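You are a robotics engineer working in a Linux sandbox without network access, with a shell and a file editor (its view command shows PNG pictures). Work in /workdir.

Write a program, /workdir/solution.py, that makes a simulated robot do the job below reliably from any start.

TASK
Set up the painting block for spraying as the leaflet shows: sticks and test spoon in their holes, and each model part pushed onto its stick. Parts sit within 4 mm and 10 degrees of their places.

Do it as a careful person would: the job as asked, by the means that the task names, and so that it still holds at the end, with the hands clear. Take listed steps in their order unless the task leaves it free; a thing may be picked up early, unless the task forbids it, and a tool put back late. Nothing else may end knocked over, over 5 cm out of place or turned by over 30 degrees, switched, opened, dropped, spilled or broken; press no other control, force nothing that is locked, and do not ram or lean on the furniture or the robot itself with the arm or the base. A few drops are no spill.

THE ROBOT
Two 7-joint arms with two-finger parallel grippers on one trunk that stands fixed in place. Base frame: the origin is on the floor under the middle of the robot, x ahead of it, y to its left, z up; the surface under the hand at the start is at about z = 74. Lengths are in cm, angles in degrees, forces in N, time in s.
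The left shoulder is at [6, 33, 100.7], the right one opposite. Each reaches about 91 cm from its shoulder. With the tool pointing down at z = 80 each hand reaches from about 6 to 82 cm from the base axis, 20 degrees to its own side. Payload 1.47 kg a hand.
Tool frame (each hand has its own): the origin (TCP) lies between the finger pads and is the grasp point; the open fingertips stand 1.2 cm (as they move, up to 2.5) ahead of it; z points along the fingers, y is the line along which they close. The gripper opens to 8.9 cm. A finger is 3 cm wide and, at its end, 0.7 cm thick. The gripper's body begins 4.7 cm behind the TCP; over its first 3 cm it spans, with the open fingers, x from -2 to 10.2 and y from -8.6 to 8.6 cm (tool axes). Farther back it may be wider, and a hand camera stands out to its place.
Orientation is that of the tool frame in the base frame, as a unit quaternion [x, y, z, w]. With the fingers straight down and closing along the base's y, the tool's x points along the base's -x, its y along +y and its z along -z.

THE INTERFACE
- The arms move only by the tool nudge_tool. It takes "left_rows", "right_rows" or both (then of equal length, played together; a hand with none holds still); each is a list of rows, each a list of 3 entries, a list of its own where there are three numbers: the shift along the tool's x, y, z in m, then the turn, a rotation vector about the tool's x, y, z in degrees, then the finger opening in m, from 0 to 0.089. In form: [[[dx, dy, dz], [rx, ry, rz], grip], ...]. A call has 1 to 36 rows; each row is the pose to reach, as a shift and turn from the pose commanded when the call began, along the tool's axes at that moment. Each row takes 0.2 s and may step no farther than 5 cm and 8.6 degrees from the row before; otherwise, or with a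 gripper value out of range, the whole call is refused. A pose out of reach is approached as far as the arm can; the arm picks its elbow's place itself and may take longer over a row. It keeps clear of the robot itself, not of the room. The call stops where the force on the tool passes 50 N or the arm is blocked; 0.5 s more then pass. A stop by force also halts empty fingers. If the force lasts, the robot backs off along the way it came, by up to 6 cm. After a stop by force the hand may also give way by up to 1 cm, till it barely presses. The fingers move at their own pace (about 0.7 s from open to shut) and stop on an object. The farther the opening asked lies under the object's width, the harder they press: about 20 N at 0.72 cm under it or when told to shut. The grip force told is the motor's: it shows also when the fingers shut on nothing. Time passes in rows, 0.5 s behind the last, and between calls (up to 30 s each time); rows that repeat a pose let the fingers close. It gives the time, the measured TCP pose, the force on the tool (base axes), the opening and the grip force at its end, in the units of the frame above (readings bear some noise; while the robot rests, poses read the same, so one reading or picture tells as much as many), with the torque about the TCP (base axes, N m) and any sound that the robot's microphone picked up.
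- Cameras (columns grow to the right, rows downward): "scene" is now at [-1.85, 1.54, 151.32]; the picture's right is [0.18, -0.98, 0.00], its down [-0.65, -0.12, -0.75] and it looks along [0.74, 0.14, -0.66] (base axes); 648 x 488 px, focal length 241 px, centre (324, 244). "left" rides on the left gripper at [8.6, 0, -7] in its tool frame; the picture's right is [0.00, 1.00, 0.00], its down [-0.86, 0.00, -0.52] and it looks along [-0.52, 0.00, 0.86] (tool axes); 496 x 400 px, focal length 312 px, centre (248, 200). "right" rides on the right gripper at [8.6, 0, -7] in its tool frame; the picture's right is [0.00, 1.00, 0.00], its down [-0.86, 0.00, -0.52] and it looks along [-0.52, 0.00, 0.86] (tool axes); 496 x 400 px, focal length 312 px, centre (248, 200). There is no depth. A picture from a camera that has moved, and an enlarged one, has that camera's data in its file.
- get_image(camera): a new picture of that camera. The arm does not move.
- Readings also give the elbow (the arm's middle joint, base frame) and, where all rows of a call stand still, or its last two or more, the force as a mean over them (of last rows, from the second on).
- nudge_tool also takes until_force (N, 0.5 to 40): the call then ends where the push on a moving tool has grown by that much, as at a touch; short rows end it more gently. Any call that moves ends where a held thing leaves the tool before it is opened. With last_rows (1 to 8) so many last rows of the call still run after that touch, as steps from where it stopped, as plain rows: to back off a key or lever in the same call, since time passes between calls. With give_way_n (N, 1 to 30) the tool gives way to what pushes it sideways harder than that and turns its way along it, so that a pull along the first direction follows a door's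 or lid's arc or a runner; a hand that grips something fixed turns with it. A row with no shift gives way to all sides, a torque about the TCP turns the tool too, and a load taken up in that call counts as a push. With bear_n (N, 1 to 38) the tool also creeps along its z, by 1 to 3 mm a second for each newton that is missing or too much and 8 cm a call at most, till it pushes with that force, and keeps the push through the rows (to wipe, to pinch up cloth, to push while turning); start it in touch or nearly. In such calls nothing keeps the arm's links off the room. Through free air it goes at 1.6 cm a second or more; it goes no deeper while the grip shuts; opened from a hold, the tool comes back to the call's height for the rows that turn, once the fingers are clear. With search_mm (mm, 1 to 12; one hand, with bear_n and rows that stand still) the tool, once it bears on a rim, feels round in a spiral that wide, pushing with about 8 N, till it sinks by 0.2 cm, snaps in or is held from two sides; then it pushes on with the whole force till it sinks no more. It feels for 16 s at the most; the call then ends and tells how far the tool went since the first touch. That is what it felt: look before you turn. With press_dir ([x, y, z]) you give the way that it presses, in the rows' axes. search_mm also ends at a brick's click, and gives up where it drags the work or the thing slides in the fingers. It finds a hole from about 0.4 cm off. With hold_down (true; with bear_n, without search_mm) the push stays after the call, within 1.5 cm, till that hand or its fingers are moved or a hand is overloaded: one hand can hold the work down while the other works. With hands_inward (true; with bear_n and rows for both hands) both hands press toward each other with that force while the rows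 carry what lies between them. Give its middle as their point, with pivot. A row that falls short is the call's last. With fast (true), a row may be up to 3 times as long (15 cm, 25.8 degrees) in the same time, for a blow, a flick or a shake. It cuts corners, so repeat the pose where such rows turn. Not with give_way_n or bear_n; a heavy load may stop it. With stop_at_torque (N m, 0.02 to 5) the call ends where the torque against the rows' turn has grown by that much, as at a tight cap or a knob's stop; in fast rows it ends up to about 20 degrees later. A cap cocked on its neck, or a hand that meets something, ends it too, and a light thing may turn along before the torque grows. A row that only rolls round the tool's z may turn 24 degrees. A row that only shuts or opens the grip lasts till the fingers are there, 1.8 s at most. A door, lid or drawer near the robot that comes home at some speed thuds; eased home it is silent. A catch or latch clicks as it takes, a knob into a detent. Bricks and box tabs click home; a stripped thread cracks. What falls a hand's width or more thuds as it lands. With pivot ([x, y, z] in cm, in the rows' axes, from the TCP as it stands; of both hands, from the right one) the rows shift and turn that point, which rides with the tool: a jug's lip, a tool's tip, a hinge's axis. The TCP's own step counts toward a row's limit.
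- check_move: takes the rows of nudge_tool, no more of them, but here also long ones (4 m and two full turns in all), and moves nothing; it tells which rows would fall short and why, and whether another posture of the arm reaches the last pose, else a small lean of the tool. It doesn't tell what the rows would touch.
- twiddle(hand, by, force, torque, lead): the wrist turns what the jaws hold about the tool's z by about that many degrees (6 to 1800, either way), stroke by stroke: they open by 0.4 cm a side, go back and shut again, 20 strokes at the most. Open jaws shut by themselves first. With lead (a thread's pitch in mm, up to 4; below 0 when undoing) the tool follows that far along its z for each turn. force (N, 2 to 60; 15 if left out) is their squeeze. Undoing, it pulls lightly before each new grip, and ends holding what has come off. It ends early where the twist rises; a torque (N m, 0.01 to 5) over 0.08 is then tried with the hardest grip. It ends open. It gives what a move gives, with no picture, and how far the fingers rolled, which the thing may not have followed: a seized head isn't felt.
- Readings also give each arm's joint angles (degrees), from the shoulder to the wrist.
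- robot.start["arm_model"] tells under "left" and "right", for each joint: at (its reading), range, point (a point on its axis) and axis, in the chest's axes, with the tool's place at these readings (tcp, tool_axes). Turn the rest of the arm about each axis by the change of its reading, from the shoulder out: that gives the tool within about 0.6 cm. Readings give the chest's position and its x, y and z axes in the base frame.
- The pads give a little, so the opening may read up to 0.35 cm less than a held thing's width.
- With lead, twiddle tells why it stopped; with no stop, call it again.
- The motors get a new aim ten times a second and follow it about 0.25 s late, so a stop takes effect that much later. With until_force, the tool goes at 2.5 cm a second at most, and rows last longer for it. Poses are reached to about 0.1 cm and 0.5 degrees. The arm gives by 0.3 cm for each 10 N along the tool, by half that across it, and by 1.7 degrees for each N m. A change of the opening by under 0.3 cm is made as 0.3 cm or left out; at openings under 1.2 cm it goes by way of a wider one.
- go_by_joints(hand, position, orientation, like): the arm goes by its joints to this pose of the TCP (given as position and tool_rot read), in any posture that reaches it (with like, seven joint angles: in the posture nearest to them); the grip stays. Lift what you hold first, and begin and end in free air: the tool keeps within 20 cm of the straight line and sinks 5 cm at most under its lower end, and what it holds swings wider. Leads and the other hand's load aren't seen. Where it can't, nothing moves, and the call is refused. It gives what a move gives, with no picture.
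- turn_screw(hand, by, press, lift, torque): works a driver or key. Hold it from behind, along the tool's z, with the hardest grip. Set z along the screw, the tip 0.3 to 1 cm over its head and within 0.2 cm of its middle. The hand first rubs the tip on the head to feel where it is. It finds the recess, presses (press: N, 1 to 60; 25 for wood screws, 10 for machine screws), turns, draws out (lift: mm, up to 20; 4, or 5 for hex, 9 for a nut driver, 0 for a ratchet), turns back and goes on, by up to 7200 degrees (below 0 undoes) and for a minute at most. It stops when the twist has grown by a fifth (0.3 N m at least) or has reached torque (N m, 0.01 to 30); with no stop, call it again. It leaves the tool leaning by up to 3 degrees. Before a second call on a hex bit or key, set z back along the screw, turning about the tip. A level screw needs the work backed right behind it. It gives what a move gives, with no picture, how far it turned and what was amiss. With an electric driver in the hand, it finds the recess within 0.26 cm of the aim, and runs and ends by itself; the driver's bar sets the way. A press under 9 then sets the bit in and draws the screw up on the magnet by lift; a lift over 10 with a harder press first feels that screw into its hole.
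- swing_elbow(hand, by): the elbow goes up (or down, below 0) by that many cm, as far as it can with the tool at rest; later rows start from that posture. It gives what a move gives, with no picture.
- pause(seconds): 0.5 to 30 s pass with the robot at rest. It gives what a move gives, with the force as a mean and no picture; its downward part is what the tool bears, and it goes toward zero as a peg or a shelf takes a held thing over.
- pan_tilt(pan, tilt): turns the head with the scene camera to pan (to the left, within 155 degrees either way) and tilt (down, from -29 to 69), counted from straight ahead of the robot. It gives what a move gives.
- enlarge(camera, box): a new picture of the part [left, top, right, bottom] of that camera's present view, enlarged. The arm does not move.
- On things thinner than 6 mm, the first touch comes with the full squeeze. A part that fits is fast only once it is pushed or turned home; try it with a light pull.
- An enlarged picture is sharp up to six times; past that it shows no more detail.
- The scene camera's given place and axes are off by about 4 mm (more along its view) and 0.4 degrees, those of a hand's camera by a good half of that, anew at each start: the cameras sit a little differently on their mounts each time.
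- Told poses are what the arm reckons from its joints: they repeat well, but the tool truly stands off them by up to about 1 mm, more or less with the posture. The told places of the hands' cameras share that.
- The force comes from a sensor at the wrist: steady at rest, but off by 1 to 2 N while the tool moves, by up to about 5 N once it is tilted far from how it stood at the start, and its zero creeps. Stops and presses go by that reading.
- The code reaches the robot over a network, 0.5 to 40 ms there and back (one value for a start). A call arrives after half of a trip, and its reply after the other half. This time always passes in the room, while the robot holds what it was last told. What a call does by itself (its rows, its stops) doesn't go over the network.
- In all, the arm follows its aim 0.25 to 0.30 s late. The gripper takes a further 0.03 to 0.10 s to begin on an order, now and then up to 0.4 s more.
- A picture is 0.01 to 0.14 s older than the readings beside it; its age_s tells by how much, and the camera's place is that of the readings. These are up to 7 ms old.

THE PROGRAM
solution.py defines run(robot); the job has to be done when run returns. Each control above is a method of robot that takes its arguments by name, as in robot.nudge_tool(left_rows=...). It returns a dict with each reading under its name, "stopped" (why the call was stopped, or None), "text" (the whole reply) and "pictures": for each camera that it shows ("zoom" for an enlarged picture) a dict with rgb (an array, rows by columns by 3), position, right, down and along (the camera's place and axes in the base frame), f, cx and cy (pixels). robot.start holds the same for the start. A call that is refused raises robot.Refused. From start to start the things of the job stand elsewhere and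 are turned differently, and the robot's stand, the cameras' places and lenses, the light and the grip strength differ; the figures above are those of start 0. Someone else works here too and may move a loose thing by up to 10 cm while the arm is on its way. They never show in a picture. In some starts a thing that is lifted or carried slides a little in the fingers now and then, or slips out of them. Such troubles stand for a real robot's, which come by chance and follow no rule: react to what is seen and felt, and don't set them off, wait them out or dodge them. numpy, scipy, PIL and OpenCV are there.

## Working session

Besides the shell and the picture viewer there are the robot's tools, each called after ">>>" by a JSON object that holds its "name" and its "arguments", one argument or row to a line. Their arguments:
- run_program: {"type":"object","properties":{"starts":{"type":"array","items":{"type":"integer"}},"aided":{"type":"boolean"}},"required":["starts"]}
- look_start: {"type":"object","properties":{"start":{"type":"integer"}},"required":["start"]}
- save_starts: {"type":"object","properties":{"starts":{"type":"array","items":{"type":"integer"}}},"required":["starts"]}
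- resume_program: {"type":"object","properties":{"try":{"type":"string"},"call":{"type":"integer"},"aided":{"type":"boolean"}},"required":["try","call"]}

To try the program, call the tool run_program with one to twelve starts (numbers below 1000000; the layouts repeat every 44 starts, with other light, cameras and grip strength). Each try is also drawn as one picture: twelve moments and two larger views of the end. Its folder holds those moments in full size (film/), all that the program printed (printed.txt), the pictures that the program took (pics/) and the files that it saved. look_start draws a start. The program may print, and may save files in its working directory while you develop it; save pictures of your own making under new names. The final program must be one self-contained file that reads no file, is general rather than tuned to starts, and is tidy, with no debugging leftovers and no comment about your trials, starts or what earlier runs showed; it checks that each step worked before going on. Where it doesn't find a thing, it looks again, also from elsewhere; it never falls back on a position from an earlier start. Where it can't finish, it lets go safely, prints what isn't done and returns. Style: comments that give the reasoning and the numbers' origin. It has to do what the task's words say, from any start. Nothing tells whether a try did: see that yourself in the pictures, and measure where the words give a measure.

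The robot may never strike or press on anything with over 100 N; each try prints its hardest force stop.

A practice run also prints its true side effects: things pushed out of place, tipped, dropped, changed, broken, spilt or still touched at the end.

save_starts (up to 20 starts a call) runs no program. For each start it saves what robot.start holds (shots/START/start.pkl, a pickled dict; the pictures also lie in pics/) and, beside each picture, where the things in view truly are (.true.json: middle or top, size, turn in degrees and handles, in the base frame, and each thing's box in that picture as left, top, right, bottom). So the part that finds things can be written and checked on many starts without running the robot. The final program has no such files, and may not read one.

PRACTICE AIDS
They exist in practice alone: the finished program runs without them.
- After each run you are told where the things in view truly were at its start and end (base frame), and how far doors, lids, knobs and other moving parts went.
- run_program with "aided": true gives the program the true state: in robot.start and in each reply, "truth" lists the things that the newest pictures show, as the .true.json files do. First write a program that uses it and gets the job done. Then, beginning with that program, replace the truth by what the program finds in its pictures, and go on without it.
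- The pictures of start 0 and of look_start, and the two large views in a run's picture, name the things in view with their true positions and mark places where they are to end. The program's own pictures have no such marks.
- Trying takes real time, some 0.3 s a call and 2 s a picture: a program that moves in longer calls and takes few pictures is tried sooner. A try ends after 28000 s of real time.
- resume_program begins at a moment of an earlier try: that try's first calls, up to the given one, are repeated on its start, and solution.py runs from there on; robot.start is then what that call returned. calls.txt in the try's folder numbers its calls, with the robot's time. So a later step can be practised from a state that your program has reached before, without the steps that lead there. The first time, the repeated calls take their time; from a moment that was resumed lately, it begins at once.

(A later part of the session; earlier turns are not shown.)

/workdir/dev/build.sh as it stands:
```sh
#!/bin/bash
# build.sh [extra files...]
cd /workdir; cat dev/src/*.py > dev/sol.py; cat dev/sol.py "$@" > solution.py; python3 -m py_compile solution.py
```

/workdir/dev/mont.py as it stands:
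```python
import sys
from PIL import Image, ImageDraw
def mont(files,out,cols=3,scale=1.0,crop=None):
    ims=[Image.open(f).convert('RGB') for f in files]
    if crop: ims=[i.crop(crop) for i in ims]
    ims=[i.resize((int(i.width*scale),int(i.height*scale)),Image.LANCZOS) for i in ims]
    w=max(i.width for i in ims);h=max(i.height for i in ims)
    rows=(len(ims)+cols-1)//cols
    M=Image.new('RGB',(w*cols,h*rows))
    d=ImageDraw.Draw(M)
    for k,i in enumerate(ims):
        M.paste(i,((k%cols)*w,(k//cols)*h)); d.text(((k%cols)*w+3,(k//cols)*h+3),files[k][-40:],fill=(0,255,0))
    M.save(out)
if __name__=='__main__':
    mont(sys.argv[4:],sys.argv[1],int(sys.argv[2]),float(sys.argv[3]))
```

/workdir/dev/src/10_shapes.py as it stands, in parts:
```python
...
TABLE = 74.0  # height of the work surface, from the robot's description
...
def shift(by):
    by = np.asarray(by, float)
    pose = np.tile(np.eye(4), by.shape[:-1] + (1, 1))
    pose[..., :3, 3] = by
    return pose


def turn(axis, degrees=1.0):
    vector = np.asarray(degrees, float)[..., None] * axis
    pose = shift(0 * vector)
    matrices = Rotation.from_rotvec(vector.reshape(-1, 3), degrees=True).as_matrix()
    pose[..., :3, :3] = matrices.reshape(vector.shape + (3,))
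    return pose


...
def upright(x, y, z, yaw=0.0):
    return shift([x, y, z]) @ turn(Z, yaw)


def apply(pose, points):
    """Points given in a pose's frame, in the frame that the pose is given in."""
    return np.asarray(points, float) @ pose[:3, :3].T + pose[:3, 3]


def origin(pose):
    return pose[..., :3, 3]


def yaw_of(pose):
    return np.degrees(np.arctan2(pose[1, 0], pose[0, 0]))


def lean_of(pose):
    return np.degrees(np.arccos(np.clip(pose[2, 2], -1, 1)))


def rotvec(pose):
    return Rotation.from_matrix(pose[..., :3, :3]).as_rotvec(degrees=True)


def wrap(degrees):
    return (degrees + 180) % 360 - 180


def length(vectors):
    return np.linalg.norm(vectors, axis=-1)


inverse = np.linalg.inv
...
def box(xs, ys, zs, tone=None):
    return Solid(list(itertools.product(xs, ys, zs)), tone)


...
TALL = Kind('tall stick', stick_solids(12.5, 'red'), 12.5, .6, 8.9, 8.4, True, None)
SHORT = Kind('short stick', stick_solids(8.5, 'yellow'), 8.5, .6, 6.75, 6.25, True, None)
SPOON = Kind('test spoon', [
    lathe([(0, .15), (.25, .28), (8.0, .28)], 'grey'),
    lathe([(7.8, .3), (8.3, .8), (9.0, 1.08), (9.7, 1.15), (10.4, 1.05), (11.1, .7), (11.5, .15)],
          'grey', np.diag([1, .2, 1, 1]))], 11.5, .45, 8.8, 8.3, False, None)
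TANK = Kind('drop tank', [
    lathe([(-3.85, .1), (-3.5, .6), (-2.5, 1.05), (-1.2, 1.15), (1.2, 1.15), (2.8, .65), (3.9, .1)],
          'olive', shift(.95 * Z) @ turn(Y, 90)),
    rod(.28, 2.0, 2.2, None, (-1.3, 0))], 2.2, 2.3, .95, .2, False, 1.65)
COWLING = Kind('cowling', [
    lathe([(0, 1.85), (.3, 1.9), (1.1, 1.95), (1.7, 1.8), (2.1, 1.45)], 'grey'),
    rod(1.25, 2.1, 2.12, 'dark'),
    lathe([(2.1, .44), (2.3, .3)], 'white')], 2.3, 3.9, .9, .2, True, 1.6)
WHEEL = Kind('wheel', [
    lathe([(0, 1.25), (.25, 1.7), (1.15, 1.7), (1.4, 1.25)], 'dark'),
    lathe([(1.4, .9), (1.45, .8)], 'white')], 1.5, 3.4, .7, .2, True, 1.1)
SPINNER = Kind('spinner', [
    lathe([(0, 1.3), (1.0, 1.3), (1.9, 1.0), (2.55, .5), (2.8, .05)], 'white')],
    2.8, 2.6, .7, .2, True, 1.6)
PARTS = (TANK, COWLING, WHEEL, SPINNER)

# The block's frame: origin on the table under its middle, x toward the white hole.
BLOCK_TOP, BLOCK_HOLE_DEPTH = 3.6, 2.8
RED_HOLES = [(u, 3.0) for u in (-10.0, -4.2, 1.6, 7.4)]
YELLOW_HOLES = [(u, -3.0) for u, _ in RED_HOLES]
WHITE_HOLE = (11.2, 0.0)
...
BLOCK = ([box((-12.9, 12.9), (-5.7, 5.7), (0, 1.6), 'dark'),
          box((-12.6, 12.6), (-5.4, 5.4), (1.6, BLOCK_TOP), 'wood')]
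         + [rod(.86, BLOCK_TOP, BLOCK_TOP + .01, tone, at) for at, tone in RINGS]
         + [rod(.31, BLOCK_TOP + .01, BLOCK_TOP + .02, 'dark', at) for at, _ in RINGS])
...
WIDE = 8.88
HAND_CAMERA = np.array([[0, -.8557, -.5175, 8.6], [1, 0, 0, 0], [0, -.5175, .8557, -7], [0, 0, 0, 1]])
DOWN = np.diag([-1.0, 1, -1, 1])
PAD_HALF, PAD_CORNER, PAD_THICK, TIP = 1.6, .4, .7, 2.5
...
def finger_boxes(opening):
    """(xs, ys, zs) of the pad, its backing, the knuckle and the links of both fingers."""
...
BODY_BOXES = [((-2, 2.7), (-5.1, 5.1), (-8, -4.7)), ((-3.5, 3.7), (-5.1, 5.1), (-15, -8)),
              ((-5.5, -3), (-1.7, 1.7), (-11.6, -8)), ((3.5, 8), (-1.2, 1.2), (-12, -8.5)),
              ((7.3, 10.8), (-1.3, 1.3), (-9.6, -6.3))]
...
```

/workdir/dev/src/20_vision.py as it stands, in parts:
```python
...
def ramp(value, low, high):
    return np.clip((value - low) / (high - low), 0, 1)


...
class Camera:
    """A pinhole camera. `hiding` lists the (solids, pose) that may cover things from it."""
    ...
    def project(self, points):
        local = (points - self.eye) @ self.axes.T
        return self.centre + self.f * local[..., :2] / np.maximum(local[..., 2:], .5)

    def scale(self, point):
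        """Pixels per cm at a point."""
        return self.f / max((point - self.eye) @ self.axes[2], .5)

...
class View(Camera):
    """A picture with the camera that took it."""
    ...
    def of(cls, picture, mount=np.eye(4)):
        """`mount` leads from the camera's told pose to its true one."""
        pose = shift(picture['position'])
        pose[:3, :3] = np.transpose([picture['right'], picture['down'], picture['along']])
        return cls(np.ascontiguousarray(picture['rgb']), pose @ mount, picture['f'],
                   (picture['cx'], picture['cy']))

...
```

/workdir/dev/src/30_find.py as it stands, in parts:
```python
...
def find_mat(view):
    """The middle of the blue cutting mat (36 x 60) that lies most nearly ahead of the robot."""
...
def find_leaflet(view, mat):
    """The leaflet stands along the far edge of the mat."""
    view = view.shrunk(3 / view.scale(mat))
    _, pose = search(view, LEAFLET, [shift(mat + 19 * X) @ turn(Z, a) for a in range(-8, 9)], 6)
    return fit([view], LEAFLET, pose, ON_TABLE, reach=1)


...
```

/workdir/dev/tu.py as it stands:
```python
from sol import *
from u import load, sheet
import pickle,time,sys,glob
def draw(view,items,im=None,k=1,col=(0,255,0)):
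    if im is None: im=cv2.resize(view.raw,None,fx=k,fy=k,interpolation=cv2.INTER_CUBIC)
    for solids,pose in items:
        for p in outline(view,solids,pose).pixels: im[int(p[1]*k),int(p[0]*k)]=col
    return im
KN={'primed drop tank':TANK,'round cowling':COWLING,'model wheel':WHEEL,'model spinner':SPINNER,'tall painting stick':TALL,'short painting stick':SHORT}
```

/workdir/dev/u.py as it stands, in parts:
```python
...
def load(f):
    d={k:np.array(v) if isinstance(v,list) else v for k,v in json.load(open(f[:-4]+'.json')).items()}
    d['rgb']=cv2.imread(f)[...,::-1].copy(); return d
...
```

```bash
cd /workdir/dev/src; cat > 40_room.py <<'EOF'


# ------------------------------------------------------------ room for a hand
# A hand comes and goes from above, so an obstacle is a column from the table up to its top.

def columns(bodies):
    """For each solid: middle, direction, half length and width, corner radius and top."""
    rows = []
    for solids, pose in bodies:
        for solid in solids:
            points = apply(pose, solid.points)
            middle, size, angle = cv2.minAreaRect(points[:, :2].astype(np.float32))
            radius = min(size) / 2 if len(points) > 8 else 0  # only boxes have sharp corners
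            rows.append((*middle, np.radians(angle), size[0] / 2 - radius, size[1] / 2 - radius,
                         radius, points[:, 2].max()))
    return rows


def beside(points, column):
    """The level distance of points from a column."""
    x, y, angle, half_a, half_b, radius, _ = column
    dx, dy = points[..., 0] - x, points[..., 1] - y
    a = np.abs(dx * np.cos(angle) + dy * np.sin(angle)) - half_a
    b = np.abs(dy * np.cos(angle) - dx * np.sin(angle)) - half_b
    return np.hypot(np.maximum(a, 0), np.maximum(b, 0)) - radius


def clearance(points, radii, obstacles, enough=2.0):
    """For each set of balls (sets by balls by 3), the least gap to the obstacles."""
    gaps = np.full(points.shape[:2], enough)
    bottoms = points[..., 2] - radii
    for column in obstacles:
        low = bottoms < column[6] + enough
        low &= np.abs(points[..., 1] - column[1]) < sum(column[3:6]) + enough + radii
        aside, over = beside(points[low], column), points[low][:, 2] - column[6]
        gap = np.hypot(np.maximum(aside, 0), np.maximum(over, 0)) - radii[low.nonzero()[1]]
        gaps[low] = np.minimum(gaps[low], gap)
    return gaps.min(1)


def hand_solids(opening):
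    return [box(*sides) for sides in finger_boxes(opening)]


def hand_balls(opening):
    """Balls over the hand's surface in the tool frame. Its bulk gets a margin, its fingers none."""
    points, radii = [], []
    for boxes, spacing, radius in ((finger_boxes(opening), .8, 0), (BODY_BOXES, 1.5, .5)):
        for sides in boxes:
            lines = [np.linspace(a, b, int(np.ceil((b - a) / spacing)) + 1) for a, b in sides]
            grid = np.array(list(itertools.product(*lines)))
            grid = grid[np.any((grid == grid.min(0)) | (grid == grid.max(0)), axis=1)]
            points.append(grid)
            radii.append(np.full(len(grid), float(radius)))
    return np.concatenate(points), np.concatenate(radii)


def spread_over(poses, points):
    """The points of a frame for each of many poses of it."""
    return points @ poses[:, :3, :3].transpose(0, 2, 1) + origin(poses)[:, None]


def leaflet_steps(pose):
    """A leaflet as a flight of steps, so that a hand may reach in before its slope."""
    return [box((x, x + 1), (-21, 21), (0, (x + 1) * np.sqrt(3))) for x in range(15)], pose


def neighbouring_work(mat):
    """The paint rack kit on the right of the mat: bottles, the rack's base and steps, its leaflet."""
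    kit = [box((-18, -1), (-70, -35.2), (0, 8.5)), box((-1, 18), (-70, -35.2), (0, 3))]
    kit += [box((x, x + 3), (-70, -36.5), (0, 7.5 + .55 * x)) for x in range(0, 18, 3)]
    return [(kit, shift(mat)), leaflet_steps(shift(mat + [19, -63, 0]))]
EOF
cat > 50_arm.py <<'EOF'


# ---------------------------------------------------------------------- arms

class Trouble(Exception):
    """A step did not work; the text says what was seen or felt."""


OVER_ALL = TABLE + 16  # the filled block is 14.3 high
ROW_SHIFT, ROW_TURN, MAX_ROWS = 4.5, 8.0, 36  # just inside the limits of nudge_tool


def take_picture(robot, name, mount, camera=None, point=None, span=None):
    """A whole picture or, given the camera's present view, `span` cm of it round a point, enlarged."""
    if camera is None:
        return View.of(robot.get_image(camera=name)['pictures'][name], mount)
    half = camera.size / 2 * np.clip(span * camera.scale(point) / camera.size[1], 1 / 6, 1)
    middle = np.clip(camera.project(point), half, camera.size - half)
    corners = [int(round(value)) for value in (*(middle - half), *(middle + half))]
    return View.of(robot.enlarge(camera=name, box=corners)['pictures']['zoom'], mount)


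class Arm:
    """One arm with its gripper and camera."""

    def __init__(self, robot, side):
        self.robot, self.side = robot, side
        self.mirror = 1 if side == 'right' else -1
        start, model = robot.start, robot.start['arm_model'][side]
        chest = shift(start['chest position'])
        chest[:3, :3] = np.transpose(start['chest axes'])
        self.zero = np.array(model['at'])
        self.pivots = apply(chest, model['point'])
        self.axes = np.array(model['axis']) @ chest[:3, :3].T
        self.axes /= length(self.axes)[:, None]
        self.zero_tool = shift(model['tcp'])
        self.zero_tool[:3, :3] = np.transpose(model['tool_axes'])
        self.zero_tool = chest @ self.zero_tool
        self.mount = np.eye(4)
        self.opening = start[side + '_gripper_width']
        self.load = self.grip = None  # the thing held, and its pose in the tool frame
        self.parked = False
        self.note(start)

    def note(self, reply):
        self.pose = shift(reply[self.side + '_position'])
        self.pose[:3, :3] = Rotation.from_quat(reply[self.side + '_tool_rot']).as_matrix()
        self.joints = np.array(reply[self.side + '_joint angles'])
        self.width = reply[self.side + '_gripper_width']
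        self.force = np.array(reply[self.side + '_force'])
        return reply

    # Kinematics

    def forward(self, joints):
        """Tool poses, joint axes and points on them, for rows of joint angles."""
        moved, axes, pivots = shift(np.zeros((len(joints), 3))), [], []
        for axis, pivot, angles in zip(self.axes, self.pivots, (joints - self.zero).T):
            axes.append(moved[:, :3, :3] @ axis)
            pivots.append(moved[:, :3, :3] @ pivot + origin(moved))
            moved = moved @ shift(pivot) @ turn(axis, angles) @ shift(-pivot)
        return moved @ self.zero_tool, np.stack(axes, 1), np.stack(pivots, 1)

    def solve(self, poses):
        """Joint angles for tool poses with the elbow straight up (joint 3 at zero), and the miss."""
        wrist = origin(poses) - 25 * poses[:, :3, 2] - self.pivots[0]
        joints = np.tile([0.0, 20, 0, 80, 0, 70, 0], (len(poses), 1))
        joints[:, 0] = self.mirror * np.degrees(np.arctan2(wrist[:, 1], wrist[:, 0]))
        left = inverse(self.forward(joints)[0]) @ poses
        joints[:, 6] = self.mirror * np.degrees(
            np.arctan2(left[:, 1, 0] - left[:, 0, 1], left[:, 0, 0] + left[:, 1, 1]))
        for _ in range(22):  # damped least squares, in which a radian counts as 30 cm
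            tool, axes, pivots = self.forward(joints)
            miss = np.hstack([origin(poses) - origin(tool), 30 * np.radians(rotvec(poses @ inverse(tool)))])
            slopes = np.concatenate([np.cross(axes, origin(tool)[:, None] - pivots), 30 * axes], 2)
            slopes[:, 2] = 0
            step = slopes @ np.linalg.solve(slopes.transpose(0, 2, 1) @ slopes + 4 * np.eye(6), miss[..., None])
            step = np.degrees(step[..., 0])
            joints += step / np.maximum(1, np.abs(step).max(1, keepdims=True) / 20)
            joints[:, 6] = wrap(joints[:, 6])
        return joints, length(miss)

    def strain(self, joints, miss):
        """A cost that grows toward a stretched elbow (joint 4), a straight or folded wrist (6)
        and the end of the wrist's roll (7), and is infinite close to them."""
        elbow, wrist, roll = joints[:, 3], joints[:, 5], np.abs(joints[:, 6])
        nearness = np.array([ramp(elbow, 62, 44), ramp(elbow, 145, 165), ramp(wrist, 30, 10),
                             ramp(wrist, 110, 135), ramp(roll, 110, 160)])
        return np.where((miss < .1) & (nearness.max(0) < 1), 3 * (nearness ** 2).sum(0), np.inf)

    def effort(self, poses, opening, obstacles):
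        """The cost of holding the tool at each pose: strain, and want of room for hand and wrist."""
        joints, miss = self.solve(poses)
        cost = self.strain(joints, miss)
        able = np.isfinite(cost)
        if able.any():
            points, radii = hand_balls(opening)
            pivots = self.forward(joints[able])[2]
            elbow, wrist, flange = pivots[:, 3], pivots[:, 5], pivots[:, 6]
            behind = flange - 9 * poses[able, :3, 2]
            links = np.stack([flange, behind, wrist, .75 * wrist + .25 * elbow, (wrist + elbow) / 2], 1)
            points = np.concatenate([spread_over(poses[able], points), links], 1)
            radii = np.append(radii, [5.5, 6.5, 7, 7, 7])
            gap = clearance(points, radii, obstacles)
            gap = np.minimum(gap, (points[..., 2] - radii - TABLE)[:, radii > 0].min(1))
            cost[able] += np.where(gap > .25, 8 * ramp(gap, 1.3, .25) ** 2 + ramp(gap, 2, 1) / 2, np.inf)
        return cost

    # Moving

    def play(self, poses, until_force=None):
        """One row for each pose; returns whether a touch or a block stopped the arm."""
        options = {'until_force': until_force} if until_force else {}
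        while len(poses):
            steps = inverse(self.pose) @ poses[:MAX_ROWS]
            turns = rotvec(steps)
            count = max(1, int(np.cumprod(length(turns) < 150).sum()))  # rotation vectors jump at 180
            rows = [[(origin(step) / 100).tolist(), vector.tolist(), float(self.opening) / 100]
                    for step, vector in zip(steps[:count], turns)]
            if self.note(self.robot.nudge_tool(**{self.side + '_rows': rows}, **options))['stopped']:
                return True
            poses = poses[count:]
        return False

    def line(self, target, pace=ROW_SHIFT, until_force=None):
        """Straight to a pose at `pace` cm a row; returns whether it was stopped."""
        way, vector = origin(target) - origin(self.pose), rotvec(inverse(self.pose) @ target)
        count = int(max(length(way) / pace, length(vector) / ROW_TURN)) + 1
        parts = np.arange(1, count + 1) / count
        return self.play(shift(parts[:, None] * way) @ self.pose @ turn(vector, parts), until_force)

    def reach(self, target, pace=ROW_SHIFT, until_force=None):
        """Like line, through what should be free air."""
        if self.line(target, pace, until_force):
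            raise Trouble(f'the {self.side} hand met something')
        self.expect(target)

    def expect(self, target):
        if length(origin(self.pose) - origin(target)) > .6 or length(rotvec(inverse(self.pose) @ target)) > 3:
            raise Trouble(f'the {self.side} arm fell short of its aim')

    def set_fingers(self, opening):
        self.opening = opening
        self.play(np.array([self.pose] * 2))

    def outer_points(self):
        """The hand and its load as points in the tool frame."""
        points = hand_balls(max(self.opening, self.width))[0]
        if self.load:
            points = np.vstack([points] + [apply(self.grip, solid.points) for solid in self.load.kind.solids])
        return points

    def overhead(self, pose):
        """The pose raised, if need be, until hand and load are over all the work."""
        return shift(max(0, OVER_ALL - apply(pose, self.outer_points())[:, 2].min()) * Z) @ pose

    def rise(self):
        target = self.overhead(self.pose)
        if target[2, 3] > self.pose[2, 3] + .5:
            self.line(target, 2.0)

    def by_joints(self, target):
        self.note(self.robot.go_by_joints(
            hand=self.side, position=origin(target).tolist(),
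            orientation=Rotation.from_matrix(target[:3, :3]).as_quat().tolist(),
            like=np.clip(self.solve(target[None])[0][0], -174, 174).tolist()))

    def travel(self, target, obstacles):
        """To a pose over the work. Blending the joint angles turns the wrist the way that it can go;
        the path is raised wherever it would sag or pass a leaflet."""
        self.rise()
        self.parked = False
        first, last = self.solve(np.array([self.pose, target]))[0]
        parts = np.linspace(0, 1, 241)
        path = self.forward(first + parts[:, None] * (last - first))[0]
        points = spread_over(path, self.outer_points())
        lift = OVER_ALL - points[..., 2].min(1)
        for column in obstacles:
            if column[6] > OVER_ALL - 2:
                lift = np.maximum(lift, ((beside(points, column) < 1) * (column[6] + 1.5 - points[..., 2])).max(1))
        lift = (lift - 60 * np.abs(parts - parts[:, None])).max(1)  # ramps, no steps
        path[:, 2, 3] += np.clip(lift, 0, 150 * np.minimum(parts, 1 - parts))
        path[-1] = target
        rows = [self.pose]
        for pose, following in zip(path, path[1:]):
            step = inverse(rows[-1]) @ following
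            if length(origin(step)) > ROW_SHIFT or length(rotvec(step)) > ROW_TURN - .5:
                rows.append(pose)
        if self.play(np.array(rows[1:] + [target] * 2)):
            raise Trouble(f'the {self.side} arm was stopped on its way')
        if np.abs(self.joints - last).max() > 25:  # the robot has let the elbow swing out
            self.by_joints(target)
        self.expect(target)

    def park(self, obstacles=None):
        """Out to its own side, clear of the other arm and of the head camera's view of the mat."""
        target = upright(35, -50, 110, 150) @ DOWN if self.side == 'right' else upright(30, 65, 110, 230) @ DOWN
        if obstacles is None:
            self.rise()
            self.by_joints(target)
        elif not self.parked:
            self.travel(target, obstacles)
        self.parked = True

    # Looking

    def camera(self, pose, hiding):
        """The hand camera as it would be with the tool at a pose."""
        own = [(hand_solids(self.width), pose)]
        if self.load:
            own.append((self.load.kind.solids, pose @ self.grip))
        return Camera(pose @ HAND_CAMERA @ self.mount, 312.5, (248, 200), (496, 400), own + list(hiding))

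    def look(self, hiding, point=None, span=None):
        camera = self.camera(self.pose, hiding)
        view = take_picture(self.robot, self.side, self.mount, None if point is None else camera, point, span)
        view.hiding = camera.hiding
        return view

    def viewpoints(self, point, distance, obstacles):
        """Tool poses from which the camera faces a point, with their cost; steep views are cheap."""
        aims = np.array([turn(Z, heading) @ turn(Y, slant) @ DOWN @ turn(Z, roll)
                         for slant in (8, 25, 42) for heading in range(0, 360, 45) for roll in range(0, 360, 30)])
        poses = shift(point) @ aims @ shift(-distance * Z) @ inverse(HAND_CAMERA)
        cost = self.effort(poses, WIDE, obstacles) + 8 * (1 + aims[:, 2, 2]) + 2 * (1 + poses[:, 2, 2])
        able = np.isfinite(cost) & (spread_over(poses, hand_balls(WIDE)[0])[..., 2].min(1) > OVER_ALL)
        return poses[able], cost[able]
EOF
cat > 60_plan.py <<'EOF'


# ------------------------------------------------------------------ planning

PICK_SLACK, RELEASE_SLACK = 1.4, 1.0  # how much wider than a thing the fingers open

# pick, place: tool poses; grip: the thing's pose in the tool frame
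Plan = namedtuple('Plan', 'cost arm pick place grip')
NO_PLAN = Plan(np.inf, None, None, None, None)


def grasp(kind, pose, attitude):
    """The tool pose that, turned as `attitude`, has its pads as deep on a thing as is safe."""
    point = apply(pose, kind.hold * Z)
    floor = pose[2, 3] + kind.floor if lean_of(pose) < 20 else TABLE + .12
    slope = -attitude[2, :3]  # how steeply each of the tool's axes points down
    corner = PAD_HALF - PAD_CORNER
    across = corner * np.clip(slope[0] / .57, -1, 1)  # a tilted pad holds with its lower corner
    drop = (PAD_CORNER * np.hypot(slope[0], slope[2]) + abs(slope[0]) * corner - slope[0] * across
            + abs(slope[1]) * ((kind.width + PICK_SLACK) / 2 + PAD_THICK))
    along = TIP - PAD_CORNER - (point[2] - floor - drop) / slope[2]
    tool = shift(point)
    tool[:3, :3] = attitude[:3, :3]
    return tool @ shift([-across, 0, -along])


def grips(kind, pose):
    """The ways to hold a thing where it is, as its pose in the tool frame, with their cost."""
    standing = lean_of(pose) < 20
    if not kind.round:
        spins = (0, 180)
    elif standing:
        spins = (0,)
    else:  # the fingers have to close level
        spins = np.degrees(np.arctan2(pose[2, 1], pose[2, 0])) + np.array([0, 180])
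    rolls = (0, -6, 6, -11, 11) if kind is TANK else (0,)
    tilts = range(-56, 41, 8) if standing else range(-176, 180, 8)
    for spin, tilt, roll in itertools.product(spins, tilts, rolls):
        attitude = pose @ turn(Z, spin) @ turn(X, roll) @ turn(Y, -tilt) @ DOWN
        if attitude[2, 2] < -.53:
            grip = inverse(grasp(kind, pose, attitude)) @ pose
            if apply(grip, kind.hold * Z)[2] < TIP - .15:
                yield grip, (tilt / 24) ** 2 + (roll / 6) ** 2


def best_spins(arm, kind, pose, held, opening, obstacles):
    """For each grip, the cheapest tool pose that has the thing at `pose`, and its cost.
    A round thing that stands may be turned at will."""
    spins = turn(Z, np.arange(0, 360, 10) if kind.round and lean_of(pose) < 20 else np.zeros(1))
    tools = (pose @ spins @ inverse(held)[:, None]).reshape(-1, 4, 4)
    cost = arm.effort(tools, opening, obstacles)
    able = np.isfinite(cost)
    if able.any():  # it also has to be lifted straight up from there
        cost[able] += arm.strain(*arm.solve(shift((OVER_ALL - pose[2, 3]) * Z) @ tools[able]))
    cost = cost.reshape(len(held), -1)
    return tools.reshape(len(held), -1, 4, 4)[np.arange(len(held)), cost.argmin(1)], cost.min(1)


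def plan_move(arms, kind, source, goal, obstacles):
    """The cheapest way for one hand to take a thing from one pose to another."""
    best, options = NO_PLAN, list(grips(kind, source))
    for arm in arms if options else ():
        held, cost = map(np.array, zip(*options))
        picks, pick_cost = best_spins(arm, kind, source, held, kind.width + PICK_SLACK, obstacles)
        cost = cost + pick_cost + arm.parked / 2
        able = cost < best.cost
        if able.any():
            places, place_cost = best_spins(arm, kind, goal, held[able], kind.width + RELEASE_SLACK, obstacles)
            total = cost[able] + place_cost
            i = total.argmin()
            if total[i] < best.cost:
                best = Plan(total[i], arm, picks[able][i], places[i], held[able][i])
    return best
EOF
../build.sh; cd ..; cat > t7.py <<'EOF'
from tu import *
import json
class R: pass
def truth(s):
    out={}
    for f in glob.glob(f'../shots/{s}/pics/*.true.json'):
        j=json.load(open(f))
        for t in (j if isinstance(j,list) else j.get('things',[])): out[(t['name'],tuple(t['centre']))]=t
    return list(out.values())
for s in map(int,sys.argv[1:]):
    r=R(); r.start=pickle.load(open(f'../shots/{s}/start.pkl','rb')); arms=[Arm(r,'left'),Arm(r,'right')]
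    tr=truth(s); full=View.of(r.start['pictures']['scene']); mat=find_mat(full)
    tb=[x for x in tr if x['name']=='painting block']
    if mat is None or not tb: print(s,'no mat/block'); continue
    tb=tb[0]; lf=find_leaflet(full,mat)
    B=upright(*tb['centre'][:2],TABLE,tb['yaw'])
    things=[(KN[t['name']],upright(*t['centre'][:2],t['foot_top_z'][0],t['yaw'])) for t in tr if t['name'] in KN]
    fixed=[(BLOCK[:2],B),leaflet_steps(lf)]+neighbouring_work(mat)
    def at(h,z,yaw=0): return B@upright(*h,z,yaw)
    slots=[(TALL,at(h,.8)) for h in RED_HOLES]+[(k,at(h,13.3-k.socket,90)) for k,h in zip((TANK,COWLING)*2,RED_HOLES)]+[(SPOON,at(WHITE_HOLE,.8))]+[(SHORT,at(h,.8)) for h in YELLOW_HOLES]+[(k,at(h,9.3-k.socket)) for k,h in zip((WHEEL,SPINNER)*2,YELLOW_HOLES)]
    st=[p for k,p in things if k in (TALL,SHORT)]
    if len(st)==8: things.append((SPOON,upright(*np.mean([origin(p) for p in st],0),yaw_of(st[0]))))
    done=[]; out=[]; t0=time.time()
    for k,g in slots:
        c=[i for i,(k2,p) in enumerate(things) if k2 is k]
        if c:
            k,p=things.pop(c[0]); ob=columns(fixed+[(a.solids,b) for a,b in things+done])
            pl=plan_move(arms,k,p,g,ob)
            out.append('%s:%s'%(k.name[:2]+k.name[-1],'%.0f%s%.0f'%(pl.cost,pl.arm.side[0],np.degrees(np.arcsin(-pl.pick[2,0]))) if pl.arm else 'NONE(%.0f,%.0f,%.0f)'%(p[0,3],p[1,3],yaw_of(p))))
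        done.append((k,g))
    print(s,*out,'t%.0f'%(time.time()-t0),flush=True)
EOF
export OMP_NUM_THREADS=1 OPENBLAS_NUM_THREADS=1; python3 t7.py 0 1 2 3 4 5 6 7 8 9 > /tmp/a.txt & python3 t7.py 10 11 12 13 14 15 16 17 18 19 > /tmp/b.txt; wait; cat /tmp/a.txt /tmp/b.txt
```

```text
0 tak:0l-0 tak:0l-0 tak:0l-0 tak:0l-0 drk:1r-16 cog:0l-0 drk:3r-24 cog:2r-32 shk:NONE(56,46,-86) shk:NONE(56,42,-86) shk:6l8 whl:1l-8 spr:1l8 whl:1l-0 spr:1l16 t24
1 tak:1l-16 tak:0l-8 tak:0l-0 tak:0l-0 drk:NONE(81,-13,-95) cog:1r-24 drk:3l-32 ten:5l-0 shk:9l-8 shk:1l16 shk:6l-8 shk:1l-16 whl:1l-8 spr:1l-8 whl:1l-0 spr:1l16 t26
2 tak:1l-8 tak:0l-0 tak:0l-0 tak:0l-0 drk:0l-0 cog:0l-0 drk:1l-0 ten:5l-0 shk:6l-8 shk:2l-16 shk:6l-8 shk:1l-16 whl:1l-8 spr:1l-8 whl:NONE(70,17,-144) spr:1r-16 t24
3 tak:1l8 tak:0l-0 tak:0l-0 tak:0l-8 drk:0l-0 cog:0l-0 drk:3r-32 ten:5l-0 shk:6l-8 shk:1l-16 shk:6l-8 shk:1l-16 whl:1l-8 spr:1l-8 whl:1l-0 spr:NONE(73,12,-100) t25
4 tak:1l8 tak:0l-0 tak:0l-0 tak:0l-0 drk:0r-0 cog:0l-8 drk:1l-0 ten:5l-0 shk:6l8 shk:1l16 shk:6l8 shk:1l8 whl:0r-0 spr:1r-8 whl:1r-8 spr:1l16 t21
5 tak:1l-16 tak:1l-16 tak:1l-24 tak:1l-24 drk:NONE(80,-5,177) cog:1l-16 drk:2l-24 ten:NONE(60,38,-88) shk:6l-8 shk:1l-16 shk:6l-8 shk:1l-16 whl:0l-0 spr:1l-8 whl:1l-8 spr:1l-16 t23
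6 tak:1l-8 tak:0l-8 tak:1l-16 tak:1l-24 drk:0l-0 cog:0l-8 drk:17r-56 ten:12r-56 shk:6l-8 shk:1l-16 shk:6l-8 shk:1l-16 whl:1l-16 spr:1l-8 whl:1r-8 spr:1l-16 t26
7 tak:1l16 tak:0l-0 tak:0l-0 tak:0l-0 drk:0l-0 cog:0l-0 drk:NONE(62,8,89) ten:5l-0 shk:7l-8 shk:3r-32 shk:8l-8 shk:1l-16 whl:0l-0 spr:1l-8 whl:1l-0 spr:1r-16 t27
8 tak:2l-24 tak:0l-16 tak:1l-16 tak:0l-8 drk:4r-24 cog:0r-8 drk:1l-8 ten:7l8 shk:NONE(60,30,-102) shk:NONE(60,26,-102) shk:NONE(59,22,-102) shk:NONE(65,30,-102) whl:2r-16 spr:8r-16 whl:7l-24 spr:4l-8 t22
9 tak:1l-24 tak:0l-16 tak:0l-0 tak:0l-0 drk:6r-40 cog:0l-8 drk:1l-0 ten:5l-0 shk:17l-56 shk:1l16 shk:6l8 shk:1l8 whl:5l24 spr:1l8 whl:1l-0 spr:1l-16 t27
10 tak:1l-16 tak:0l-16 tak:1l-24 tak:2l-32 drk:17r-31 cog:1l-24 drk:NONE(79,-22,-149) ten:15r-48 shk:6l-8 shk:1l-16 shk:6l-8 shk:1l-24 whl:0l-0 spr:1r-8 whl:1l-8 spr:1l-16 t24
11 tak:1l-8 tak:1l-16 tak:1l-16 tak:2l-32 drk:NONE(83,0,-136) cog:NONE(62,-16,-54) drk:3l-8 ten:NONE(72,37,-100) shk:6l-8 shk:1l16 shk:16l-56 shk:4l40 whl:0l-8 spr:5r-40 whl:4l-24 spr:5l-40 t16
12 tak:1l8 tak:0l-0 tak:0l-0 tak:0l-0 drk:0l-0 cog:7r8 drk:1r-0 ten:5l-0 shk:6l8 shk:1l16 shk:6l8 shk:1l8 whl:2r24 spr:1l8 whl:5l24 spr:4l24 t24
13 tak:1l-8 tak:0l-8 tak:0l-8 tak:0l-16 drk:1l-16 cog:0l-0 drk:2r-24 ten:14r-56 shk:6l-8 shk:1l-16 shk:6l-8 shk:1l-16 whl:0l-0 spr:3r-16 whl:6r16 spr:1l-16 t25
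14 tak:1l8 tak:0l-0 tak:0l-0 tak:0l-0 drk:4l16 cog:0l8 drk:2l8 ten:5l-0 shk:6l-8 shk:2l-16 shk:6l-8 shk:1l-16 whl:0l-8 spr:1l-8 whl:6l8 spr:1r-16 t26
15 tak:1l-8 tak:0l-16 tak:1l-16 tak:1l-24 drk:2l-24 cog:0l-8 drk:NONE(89,-20,-28) ten:NONE(63,33,-93) shk:6l-8 shk:1l-16 shk:6l-8 shk:1l-16 whl:5r-48 spr:1l-8 whl:1l-8 spr:1l-16 t19
16 tak:2l-24 tak:0l-16 tak:1l-0 tak:0l-8 drk:6l-24 cog:1l-8 drk:1l-0 ten:5l-0 shk:NONE(62,36,-89) shk:1l16 shk:6l8 shk:1l8 whl:6l32 spr:1l-16 whl:1l-0 spr:1l-16 t23
17 tak:0l-0 tak:0l-0 tak:0l-0 drk:1r-8 cog:0l-0 drk:1l-0 cog:7l32 shk:6l8 shk:1l16 shk:6l8 shk:0l8 whl:0l-0 spr:1l8 whl:1l8 spr:1l16 t25
18 tak:1l16 tak:0l-0 tak:0l-0 tak:0l-8 drk:0l-0 cog:0l8 drk:1l-0 ten:NONE(64,27,-83) shk:6l8 shk:1l16 shk:6l8 shk:5l40 whl:0r-8 spr:1r-8 whl:1r-16 spr:3r-32 t24
19 tak:1l-8 tak:0l-0 tak:0l-0 tak:0l-8 drk:NONE(68,-17,82) cog:0l-0 drk:3l-16 ten:5l-0 shk:6l-8 shk:1l-16 shk:6l-8 shk:1l-16 whl:0l-0 spr:8l-48 whl:1r-0 spr:1r-16 t25
```

```bash
cd /workdir/dev; python3 - <<'EOF'
p='src/60_plan.py'; s=open(p).read()
s=s.replace('''def grasp(kind, pose, attitude):
    """The tool pose that, turned as `attitude`, has its pads as deep on a thing as is safe."""''','''def grasp(kind, pose, attitude, width, across):
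    """The tool pose that, turned as `attitude`, has its pads as deep on a thing as is safe, with
    the thing `across` from their middle."""''')
s=s.replace('''    across = corner * np.clip(slope[0] / .57, -1, 1)  # a tilted pad holds with its lower corner
''','')
s=s.replace("((kind.width + PICK_SLACK) / 2 + PAD_THICK))","((width + PICK_SLACK) / 2 + PAD_THICK))")
a=s.index("def grips(");
s=s[:a]+'''def grips(kind, pose, edgewise):
    """The ways to hold a thing where it is, as its pose in the tool frame, with their cost."""
    standing = lean_of(pose) < 20
    if not kind.round:
        spins = (90, 270) if edgewise else (0, 180)
    elif standing:
        spins = (0,)
    else:  # the fingers have to close level
        spins = np.degrees(np.arctan2(pose[2, 1], pose[2, 0])) + np.array([0, 180])
    rolls = (0, -6, 6, -11, 11) if kind is TANK else (0,)
    tilts = (-56, -48, -40, -32, -26, -20, -15, -10, -5, 0, 5, 10, 16, 24, 32, 40)
    for spin, tilt, roll in itertools.product(spins, tilts if standing else range(-176, 180, 8), rolls):
        attitude = pose @ turn(Z, spin) @ turn(X, roll) @ turn(Y, -tilt) @ DOWN
        if attitude[2, 2] > -.53:
            continue
        # A tilted pad holds with its lower corner. A stick may also be held near either edge
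        # of the pads, which leaves more room beside it.
        natural = (PAD_HALF - PAD_CORNER) * np.clip(-attitude[2, 0] / .57, -1, 1)
        for across in (natural, -1, 1) if kind in (SHORT, SPOON) and abs(natural) < .8 else (natural,):
            grip = inverse(grasp(kind, pose, attitude, kind.width, across)) @ pose
            if apply(grip, kind.hold * Z)[2] < TIP - .15:
                yield grip, (tilt / 24) ** 2 + (roll / 6) ** 2 + abs(across - natural) + 3 * edgewise


def best_spins(arm, kind, pose, held, opening, obstacles):
    """For each grip, the cheapest tool pose that has the thing at `pose`, and its cost.
    A round thing that stands may be turned at will."""
    spins = turn(Z, np.arange(0, 360, 10) if kind.round and lean_of(pose) < 20 else np.zeros(1))
    tools = (pose @ spins @ inverse(held)[:, None]).reshape(-1, 4, 4)
    cost = arm.effort(tools, opening, obstacles)
    able = np.isfinite(cost)
    if able.any():
        cost[able] += arm.strain(*arm.solve(shift(STRAIGHT_LIFT * Z) @ tools[able]))
    cost = cost.reshape(len(held), -1)
    return tools.reshape(len(held), -1, 4, 4)[np.arange(len(held)), cost.argmin(1)], cost.min(1)


def plan_move(arms, kind, source, goal, obstacles):
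    """The cheapest way for one hand to take a thing from one pose to another."""
    best = NO_PLAN
    for arm, edgewise in itertools.product(arms, (False, True) if kind is SPOON else (False,)):
        options = [option for option in grips(kind, source, edgewise) if option[1] < best.cost]
        if not options:
            continue
        held, cost = map(np.array, zip(*options))
        width = BOWL_WIDTH if edgewise else kind.width
        picks, pick_cost = best_spins(arm, kind, source, held, width + PICK_SLACK, obstacles)
        cost = cost + pick_cost + arm.parked / 2
        able = cost < best.cost
        if able.any():
            places, place_cost = best_spins(arm, kind, goal, held[able], width + RELEASE_SLACK, obstacles)
            total = cost[able] + place_cost
            i = total.argmin()
            if total[i] < best.cost:
                best = Plan(total[i], arm, picks[able][i], places[i], held[able][i], width)
    return best
'''
s=s.replace("'cost arm pick place grip')","'cost arm pick place grip width')").replace("Plan(np.inf, None, None, None, None)","Plan(np.inf, *[None] * 5)")
s=s.replace('''fingers open
''','''fingers open
STRAIGHT_LIFT = 3.8  # a stick is out of the deepest hole, with 1 cm to spare
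''')
open(p,'w').write(s)
p='src/10_shapes.py'; s=open(p).read()
s=s.replace("PARTS = (TANK, COWLING, WHEEL, SPINNER)\n","PARTS = (TANK, COWLING, WHEEL, SPINNER)\nBOWL_WIDTH = 2.3\n")
open(p,'w').write(s)
p='t7.py'; s=open(p).read()
s=s.replace("    return list(out.values())","    o=[]\n    for t in out.values():\n        if all(length(np.array(t['centre'])-u['centre'])>1 for u in o): o.append(t)\n    return o")
open(p,'w').write(s)
EOF
./build.sh; export OMP_NUM_THREADS=1 OPENBLAS_NUM_THREADS=1; python3 t7.py 0 5 8 9  > /tmp/a.txt & python3 t7.py 11 15 16 18 > /tmp/b.txt; wait; cat /tmp/a.txt /tmp/b.txt; python3 - <<'EOF'
import json,glob
for s in range(20):
    for f in glob.glob(f'/workdir/shots/{s}/pics/*.true.json'):
        j=json.load(open(f)); j=j if isinstance(j,list) else j['things']
        b=[t for t in j if t['name']=='painting block']
        if b: print(s,b[0]['centre'][:2],b[0]['yaw'],end=' | '); break
EOF
```

```text
0 tak:0l-0 tak:0l-0 tak:0l-0 tak:0l-0 drk:1r-15 cog:0l-0 drk:2r-26 cog:2r-32 shk:3l-0 shk:1l5 shk:1l5 whl:1l-10 spr:1l5 whl:1l-0 spr:1l5 t32
5 tak:1l-10 tak:0l-15 tak:1l-15 tak:1l-20 drk:NONE(80,-5,177) cog:1l-15 drk:2l-20 ten:NONE(60,38,-88) shk:3l-5 shk:1l-20 shk:3l-5 shk:1l-15 whl:0l-5 spr:1l-5 whl:1l-0 spr:1l-5 t34
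8 tak:1l-20 tak:0l-10 tak:0l-5 tak:0l-0 drk:3r-26 cog:0r-5 drk:1l-5 ten:1l-0 shk:NONE(60,30,-102) shk:NONE(60,26,-102) shk:NONE(59,22,-102) shk:4l-10 whl:1r-10 spr:7r-15 whl:5l-20 spr:4l-5 t30
9 tak:1l-15 tak:0l-5 tak:0l-0 tak:0l-0 drk:6r-31 cog:0l-5 drk:1l5 ten:1l-0 shk:7l5 shk:1l16 shk:1l5 shk:1l10 whl:4l32 spr:1l5 whl:1l-0 spr:1l5 t36
11 tak:1l16 tak:0l-10 tak:1l-10 tak:1l-20 drk:NONE(83,0,-136) cog:NONE(62,-16,-54) drk:3l-10 ten:NONE(72,37,-100) shk:1l5 shk:1l16 shk:2l5 shk:4l40 whl:0l-5 spr:5r-40 whl:2l-20 spr:5l-40 t25
15 tak:1l-5 tak:0l-5 tak:0l-10 tak:0l-15 drk:2l-15 cog:0l-10 drk:NONE(89,-20,-28) ten:9l-5 shk:3l-5 shk:1l-20 shk:3l5 shk:1l-15 whl:5r-48 spr:1l-5 whl:1l-5 spr:1l-5 t26
16 tak:1l-20 tak:0l-5 tak:0l-0 tak:0l-0 drk:6l-26 cog:0l-5 drk:1l-0 ten:1l-0 shk:10l5 shk:1l16 shk:1l5 shk:1l10 whl:5l-26 spr:1l-10 whl:1l-0 spr:1l5 t33
18 tak:1l16 tak:0l-0 tak:0l-0 tak:0l-0 drk:0l-0 cog:0l5 drk:1l-0 ten:2l-5 shk:1l5 shk:1l16 shk:1l5 shk:1l5 whl:0r-5 spr:1r-5 whl:1l-10 spr:2l-15 t33
0 [64.5, 20.2] 107.0 | 1 [63.6, 11.0] -167.0 | 2 [58.8, 21.0] -90.0 | 3 [63.4, 17.7] -90.0 | 4 [53.4, 15.5] -1.0 | 5 [75.0, 19.9] -87.0 | 6 [67.6, 4.0] -81.0 | 7 [53.8, 21.0] -90.0 | 8 [70.6, 1.5] 93.0 | 9 [64.4, 6.6] 178.0 | 10 [68.5, 0.6] -85.0 | 11 [73.2, 17.8] -25.0 | 12 [55.3, 11.6] 66.0 | 13 [65.2, 10.9] -88.0 | 14 [58.8, 21.0] -90.0 | 15 [69.8, 9.9] -90.0 | 16 [68.1, 17.7] -176.0 | 17 [53.9, 24.0] 18.0 | 18 [61.2, 12.1] 5.0 | 19 [61.0, 7.3] -101.0 | 
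```

```bash
cd /workdir/dev; python3 - <<'EOF'
p='src/60_plan.py'; s=open(p).read()
a=s.index("def grasp("); b=s.index("def best_spins"); c=s.index("def plan_move")
s=s[:a]+'''def grasp(point, floor, attitude, width, across):
    """The tool pose that, turned as `attitude`, has a point `across` from the middle of its pads
    and their lowest corner at the height `floor`; None if the pads then miss the point."""
    slope = -attitude[2, :3]  # how steeply each of the tool's axes points down
    drop = (PAD_CORNER * np.hypot(slope[0], slope[2]) + abs(slope[0]) * (PAD_HALF - PAD_CORNER)
            - slope[0] * across + abs(slope[1]) * ((width + PICK_SLACK) / 2 + PAD_THICK))
    along = TIP - PAD_CORNER - (point[2] - floor - drop) / slope[2]
    tool = shift(point - origin(attitude)) @ attitude @ shift([-across, 0, -along])
    return tool if along < TIP - .15 else None


def grips(kind, pose, edgewise):
    """The ways to hold a thing where it is: their cost, and its pose in the tool frame."""
    standing = lean_of(pose) < 20
    if not kind.round:
        spins = (90, 270) if edgewise else (0, 180)
    elif standing:
        spins = (0,)
    else:  # the fingers have to close level
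        spins = np.degrees(np.arctan2(pose[2, 1], pose[2, 0])) + np.array([0, 180])
    rolls = (0, -6, 6, -11, 11) if kind is TANK else (0,)
    tilts = (-56, -48, -40, -32, -26, -20, -15, -10, -5, 0, 5, 10, 16, 24, 32, 40)
    # The short sticks and the spoon go in between taller things. Held higher up, or near an edge
    # of the pads, they leave more room.
    cramped = standing and kind in (SHORT, SPOON)
    spare = kind.height - kind.floor - 1.55
    for spin, tilt, roll in itertools.product(spins, tilts if standing else range(-176, 180, 8), rolls):
        attitude = pose @ turn(Z, spin) @ turn(X, roll) @ turn(Y, -tilt) @ DOWN
        if attitude[2, 2] > -.53:
            continue
        natural = (PAD_HALF - PAD_CORNER) * np.clip(-attitude[2, 0] / .57, -1, 1)  # the lower corner
        variants = itertools.product((natural, -1, 1), (0, spare / 2, spare)) if cramped else [(natural, 0)]
        for across, higher in variants:
            floor = pose[2, 3] + kind.floor + higher if standing else TABLE + .12
            hold = kind.hold if edgewise else kind.hold + higher / 2
            tool = grasp(apply(pose, hold * Z), floor, attitude, kind.width, across)
            if tool is not None:
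                cost = (tilt / 24) ** 2 + (roll / 6) ** 2 + abs(across - natural) + 2 * higher + 3 * edgewise
                yield cost, inverse(tool) @ pose


'''+s[b:c]+'''def plan_move(arms, kind, source, goal, obstacles):
    """The cheapest way for one hand to take a thing from one pose to another."""
    batches = []
    for edgewise in (False, True) if kind is SPOON else (False,):
        options = sorted(grips(kind, source, edgewise), key=lambda option: option[0])
        size = 8 if kind.round else 100
        for arm, first in itertools.product(arms, range(0, len(options), size)):
            cost, held = map(np.array, zip(*options[first:first + size]))
            batches.append((cost + arm.parked / 2, held, arm, BOWL_WIDTH if edgewise else kind.width))
    best = NO_PLAN
    for cost, held, arm, width in sorted(batches, key=lambda batch: batch[0][0]):
        if cost[0] >= best.cost:
            break
        picks, pick_cost = best_spins(arm, kind, source, held, width + PICK_SLACK, obstacles)
        able = cost + pick_cost < best.cost
        if able.any():
            places, place_cost = best_spins(arm, kind, goal, held[able], width + RELEASE_SLACK, obstacles)
            total = (cost + pick_cost)[able] + place_cost
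            i = total.argmin()
            if total[i] < best.cost:
                best = Plan(total[i], arm, picks[able][i], places[i], held[able][i], width)
    return best
'''
open(p,'w').write(s)
p='src/10_shapes.py'; s=open(p).read()
s=s.replace("8.5, .6, 6.75, 6.25","8.5, .6, 7.1, 6.25").replace("11.5, .45, 8.8, 8.3","11.5, .45, 9.6, 8.3")
open(p,'w').write(s)
p='src/40_room.py'; s=open(p).read()
a=s.index("def columns"); b=s.index("def beside")
s=s[:a]+'''def columns(bodies):
    """Columns round the (solids, pose): middle, direction, half length and width, corner radius, top."""
    rows = []
    for solids, pose in bodies:
        for solid in solids:
            points = apply(pose, solid.points)
            rounded, top = len(points) > 8, points[:, 2].max()
            for depth, lower in ((.5, 0), (99, .4)) if rounded else ((99, 0),):  # round things taper upward
                middle, size, angle = cv2.minAreaRect(points[points[:, 2] > top - depth, :2].astype(np.float32))
                radius = rounded * min(size) / 2
                rows.append((*middle, np.radians(angle), size[0] / 2 - radius, size[1] / 2 - radius,
                             radius, top - lower))
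    return rows


'''+s[b:]
s=s.replace("(BODY_BOXES, 1.5, .5)","(BODY_BOXES, 1.5, .3)")
open(p,'w').write(s)
EOF
./build.sh; export OMP_NUM_THREADS=1 OPENBLAS_NUM_THREADS=1; python3 t7.py 5 8 9  > /tmp/a.txt & python3 t7.py 11 15 16 > /tmp/b.txt; wait; cat /tmp/a.txt /tmp/b.txt; ls ../runs/008_start2/pics ../runs/007_start2/pics ../runs/004_start5/pics| grep png | tr '\n' ' '
```

```text
5 tak:1l-10 tak:0l-15 tak:1l-15 tak:1l-20 drk:NONE(80,-5,177) cog:1l-15 drk:2l-20 ten:8l-10 shk:2l-5 shk:1l-10 shk:2l-5 shk:1l-10 whl:0l-0 spr:1l-0 whl:1l-0 spr:1l-5 t35
8 tak:1l-20 tak:0l-10 tak:0l-5 tak:0l-0 drk:3r-26 cog:0r-5 drk:1l-5 ten:1l-0 shk:NONE(60,30,-102) shk:11l-15 shk:5l-15 shk:2l-10 whl:1r-10 spr:4r-15 whl:3r-20 spr:2l-10 t65
9 tak:1l-15 tak:0l-5 tak:0l-0 tak:0l-0 drk:6r-31 cog:0l-5 drk:1l5 ten:1l5 shk:2l-15 shk:0l10 shk:1l-0 shk:0l10 whl:4l32 spr:1l-0 whl:1l-0 spr:1l-0 t34
11 tak:1l16 tak:0l-10 tak:0l-10 tak:1l-20 drk:NONE(83,0,-136) cog:NONE(62,-16,-54) drk:3l-10 ten:15l-26 shk:1l-0 shk:1l10 shk:2l5 shk:4l40 whl:0l-0 spr:5r-40 whl:2l-20 spr:5l-40 t36
15 tak:1l-5 tak:0l-5 tak:0l-10 tak:0l-15 drk:2l-15 cog:0l-10 drk:NONE(89,-20,-28) ten:7l16 shk:2l-5 shk:1l-10 shk:2l-5 shk:1l-10 whl:5r-48 spr:1l-0 whl:1l-5 spr:1l-0 t26
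16 tak:1l-20 tak:0l-5 tak:0l-0 tak:0l-0 drk:6l-26 cog:0l-5 drk:1l-0 ten:1l5 shk:3l16 shk:0l10 shk:1l-0 shk:0l10 whl:5l-26 spr:1l-10 whl:1l-0 spr:1l-0 t31
000_left.png 000_right.png 000_scene.png 003_left.png 004_zoom.png 005_zoom.png 006_zoom.png 007_zoom.png 008_zoom.png 009_zoom.png 010_zoom.png 011_zoom.png 015_left.png 016_zoom.png 018_zoom.png 020_zoom.png 023_zoom.png 024_zoom.png 000_left.png 000_right.png 000_scene.png 004_scene.png 005_zoom.png 006_zoom.png 007_zoom.png 008_zoom.png 010_zoom.png 012_zoom.png 015_zoom.png 017_zoom.png 020_zoom.png 022_zoom.png 025_zoom.png 026_zoom.png 027_zoom.png 030_right.png 031_zoom.png 035_zoom.png 041_zoom.png 043_zoom.png 045_zoom.png 047_zoom.png 050_zoom.png 052_zoom.png 055_zoom.png 057_zoom.png 058_zoom.png 059_zoom.png 064_zoom.png 068_zoom.png 072_zoom.png 075_zoom.png 
```

```bash
cd /workdir; python3 dev/mont.py /tmp/m.png 4 .9 runs/004_start5/pics/0{16,18,20,23}_zoom.png runs/007_start2/pics/0{10,12,15,17}_zoom.png
```

```text
(no output)
```

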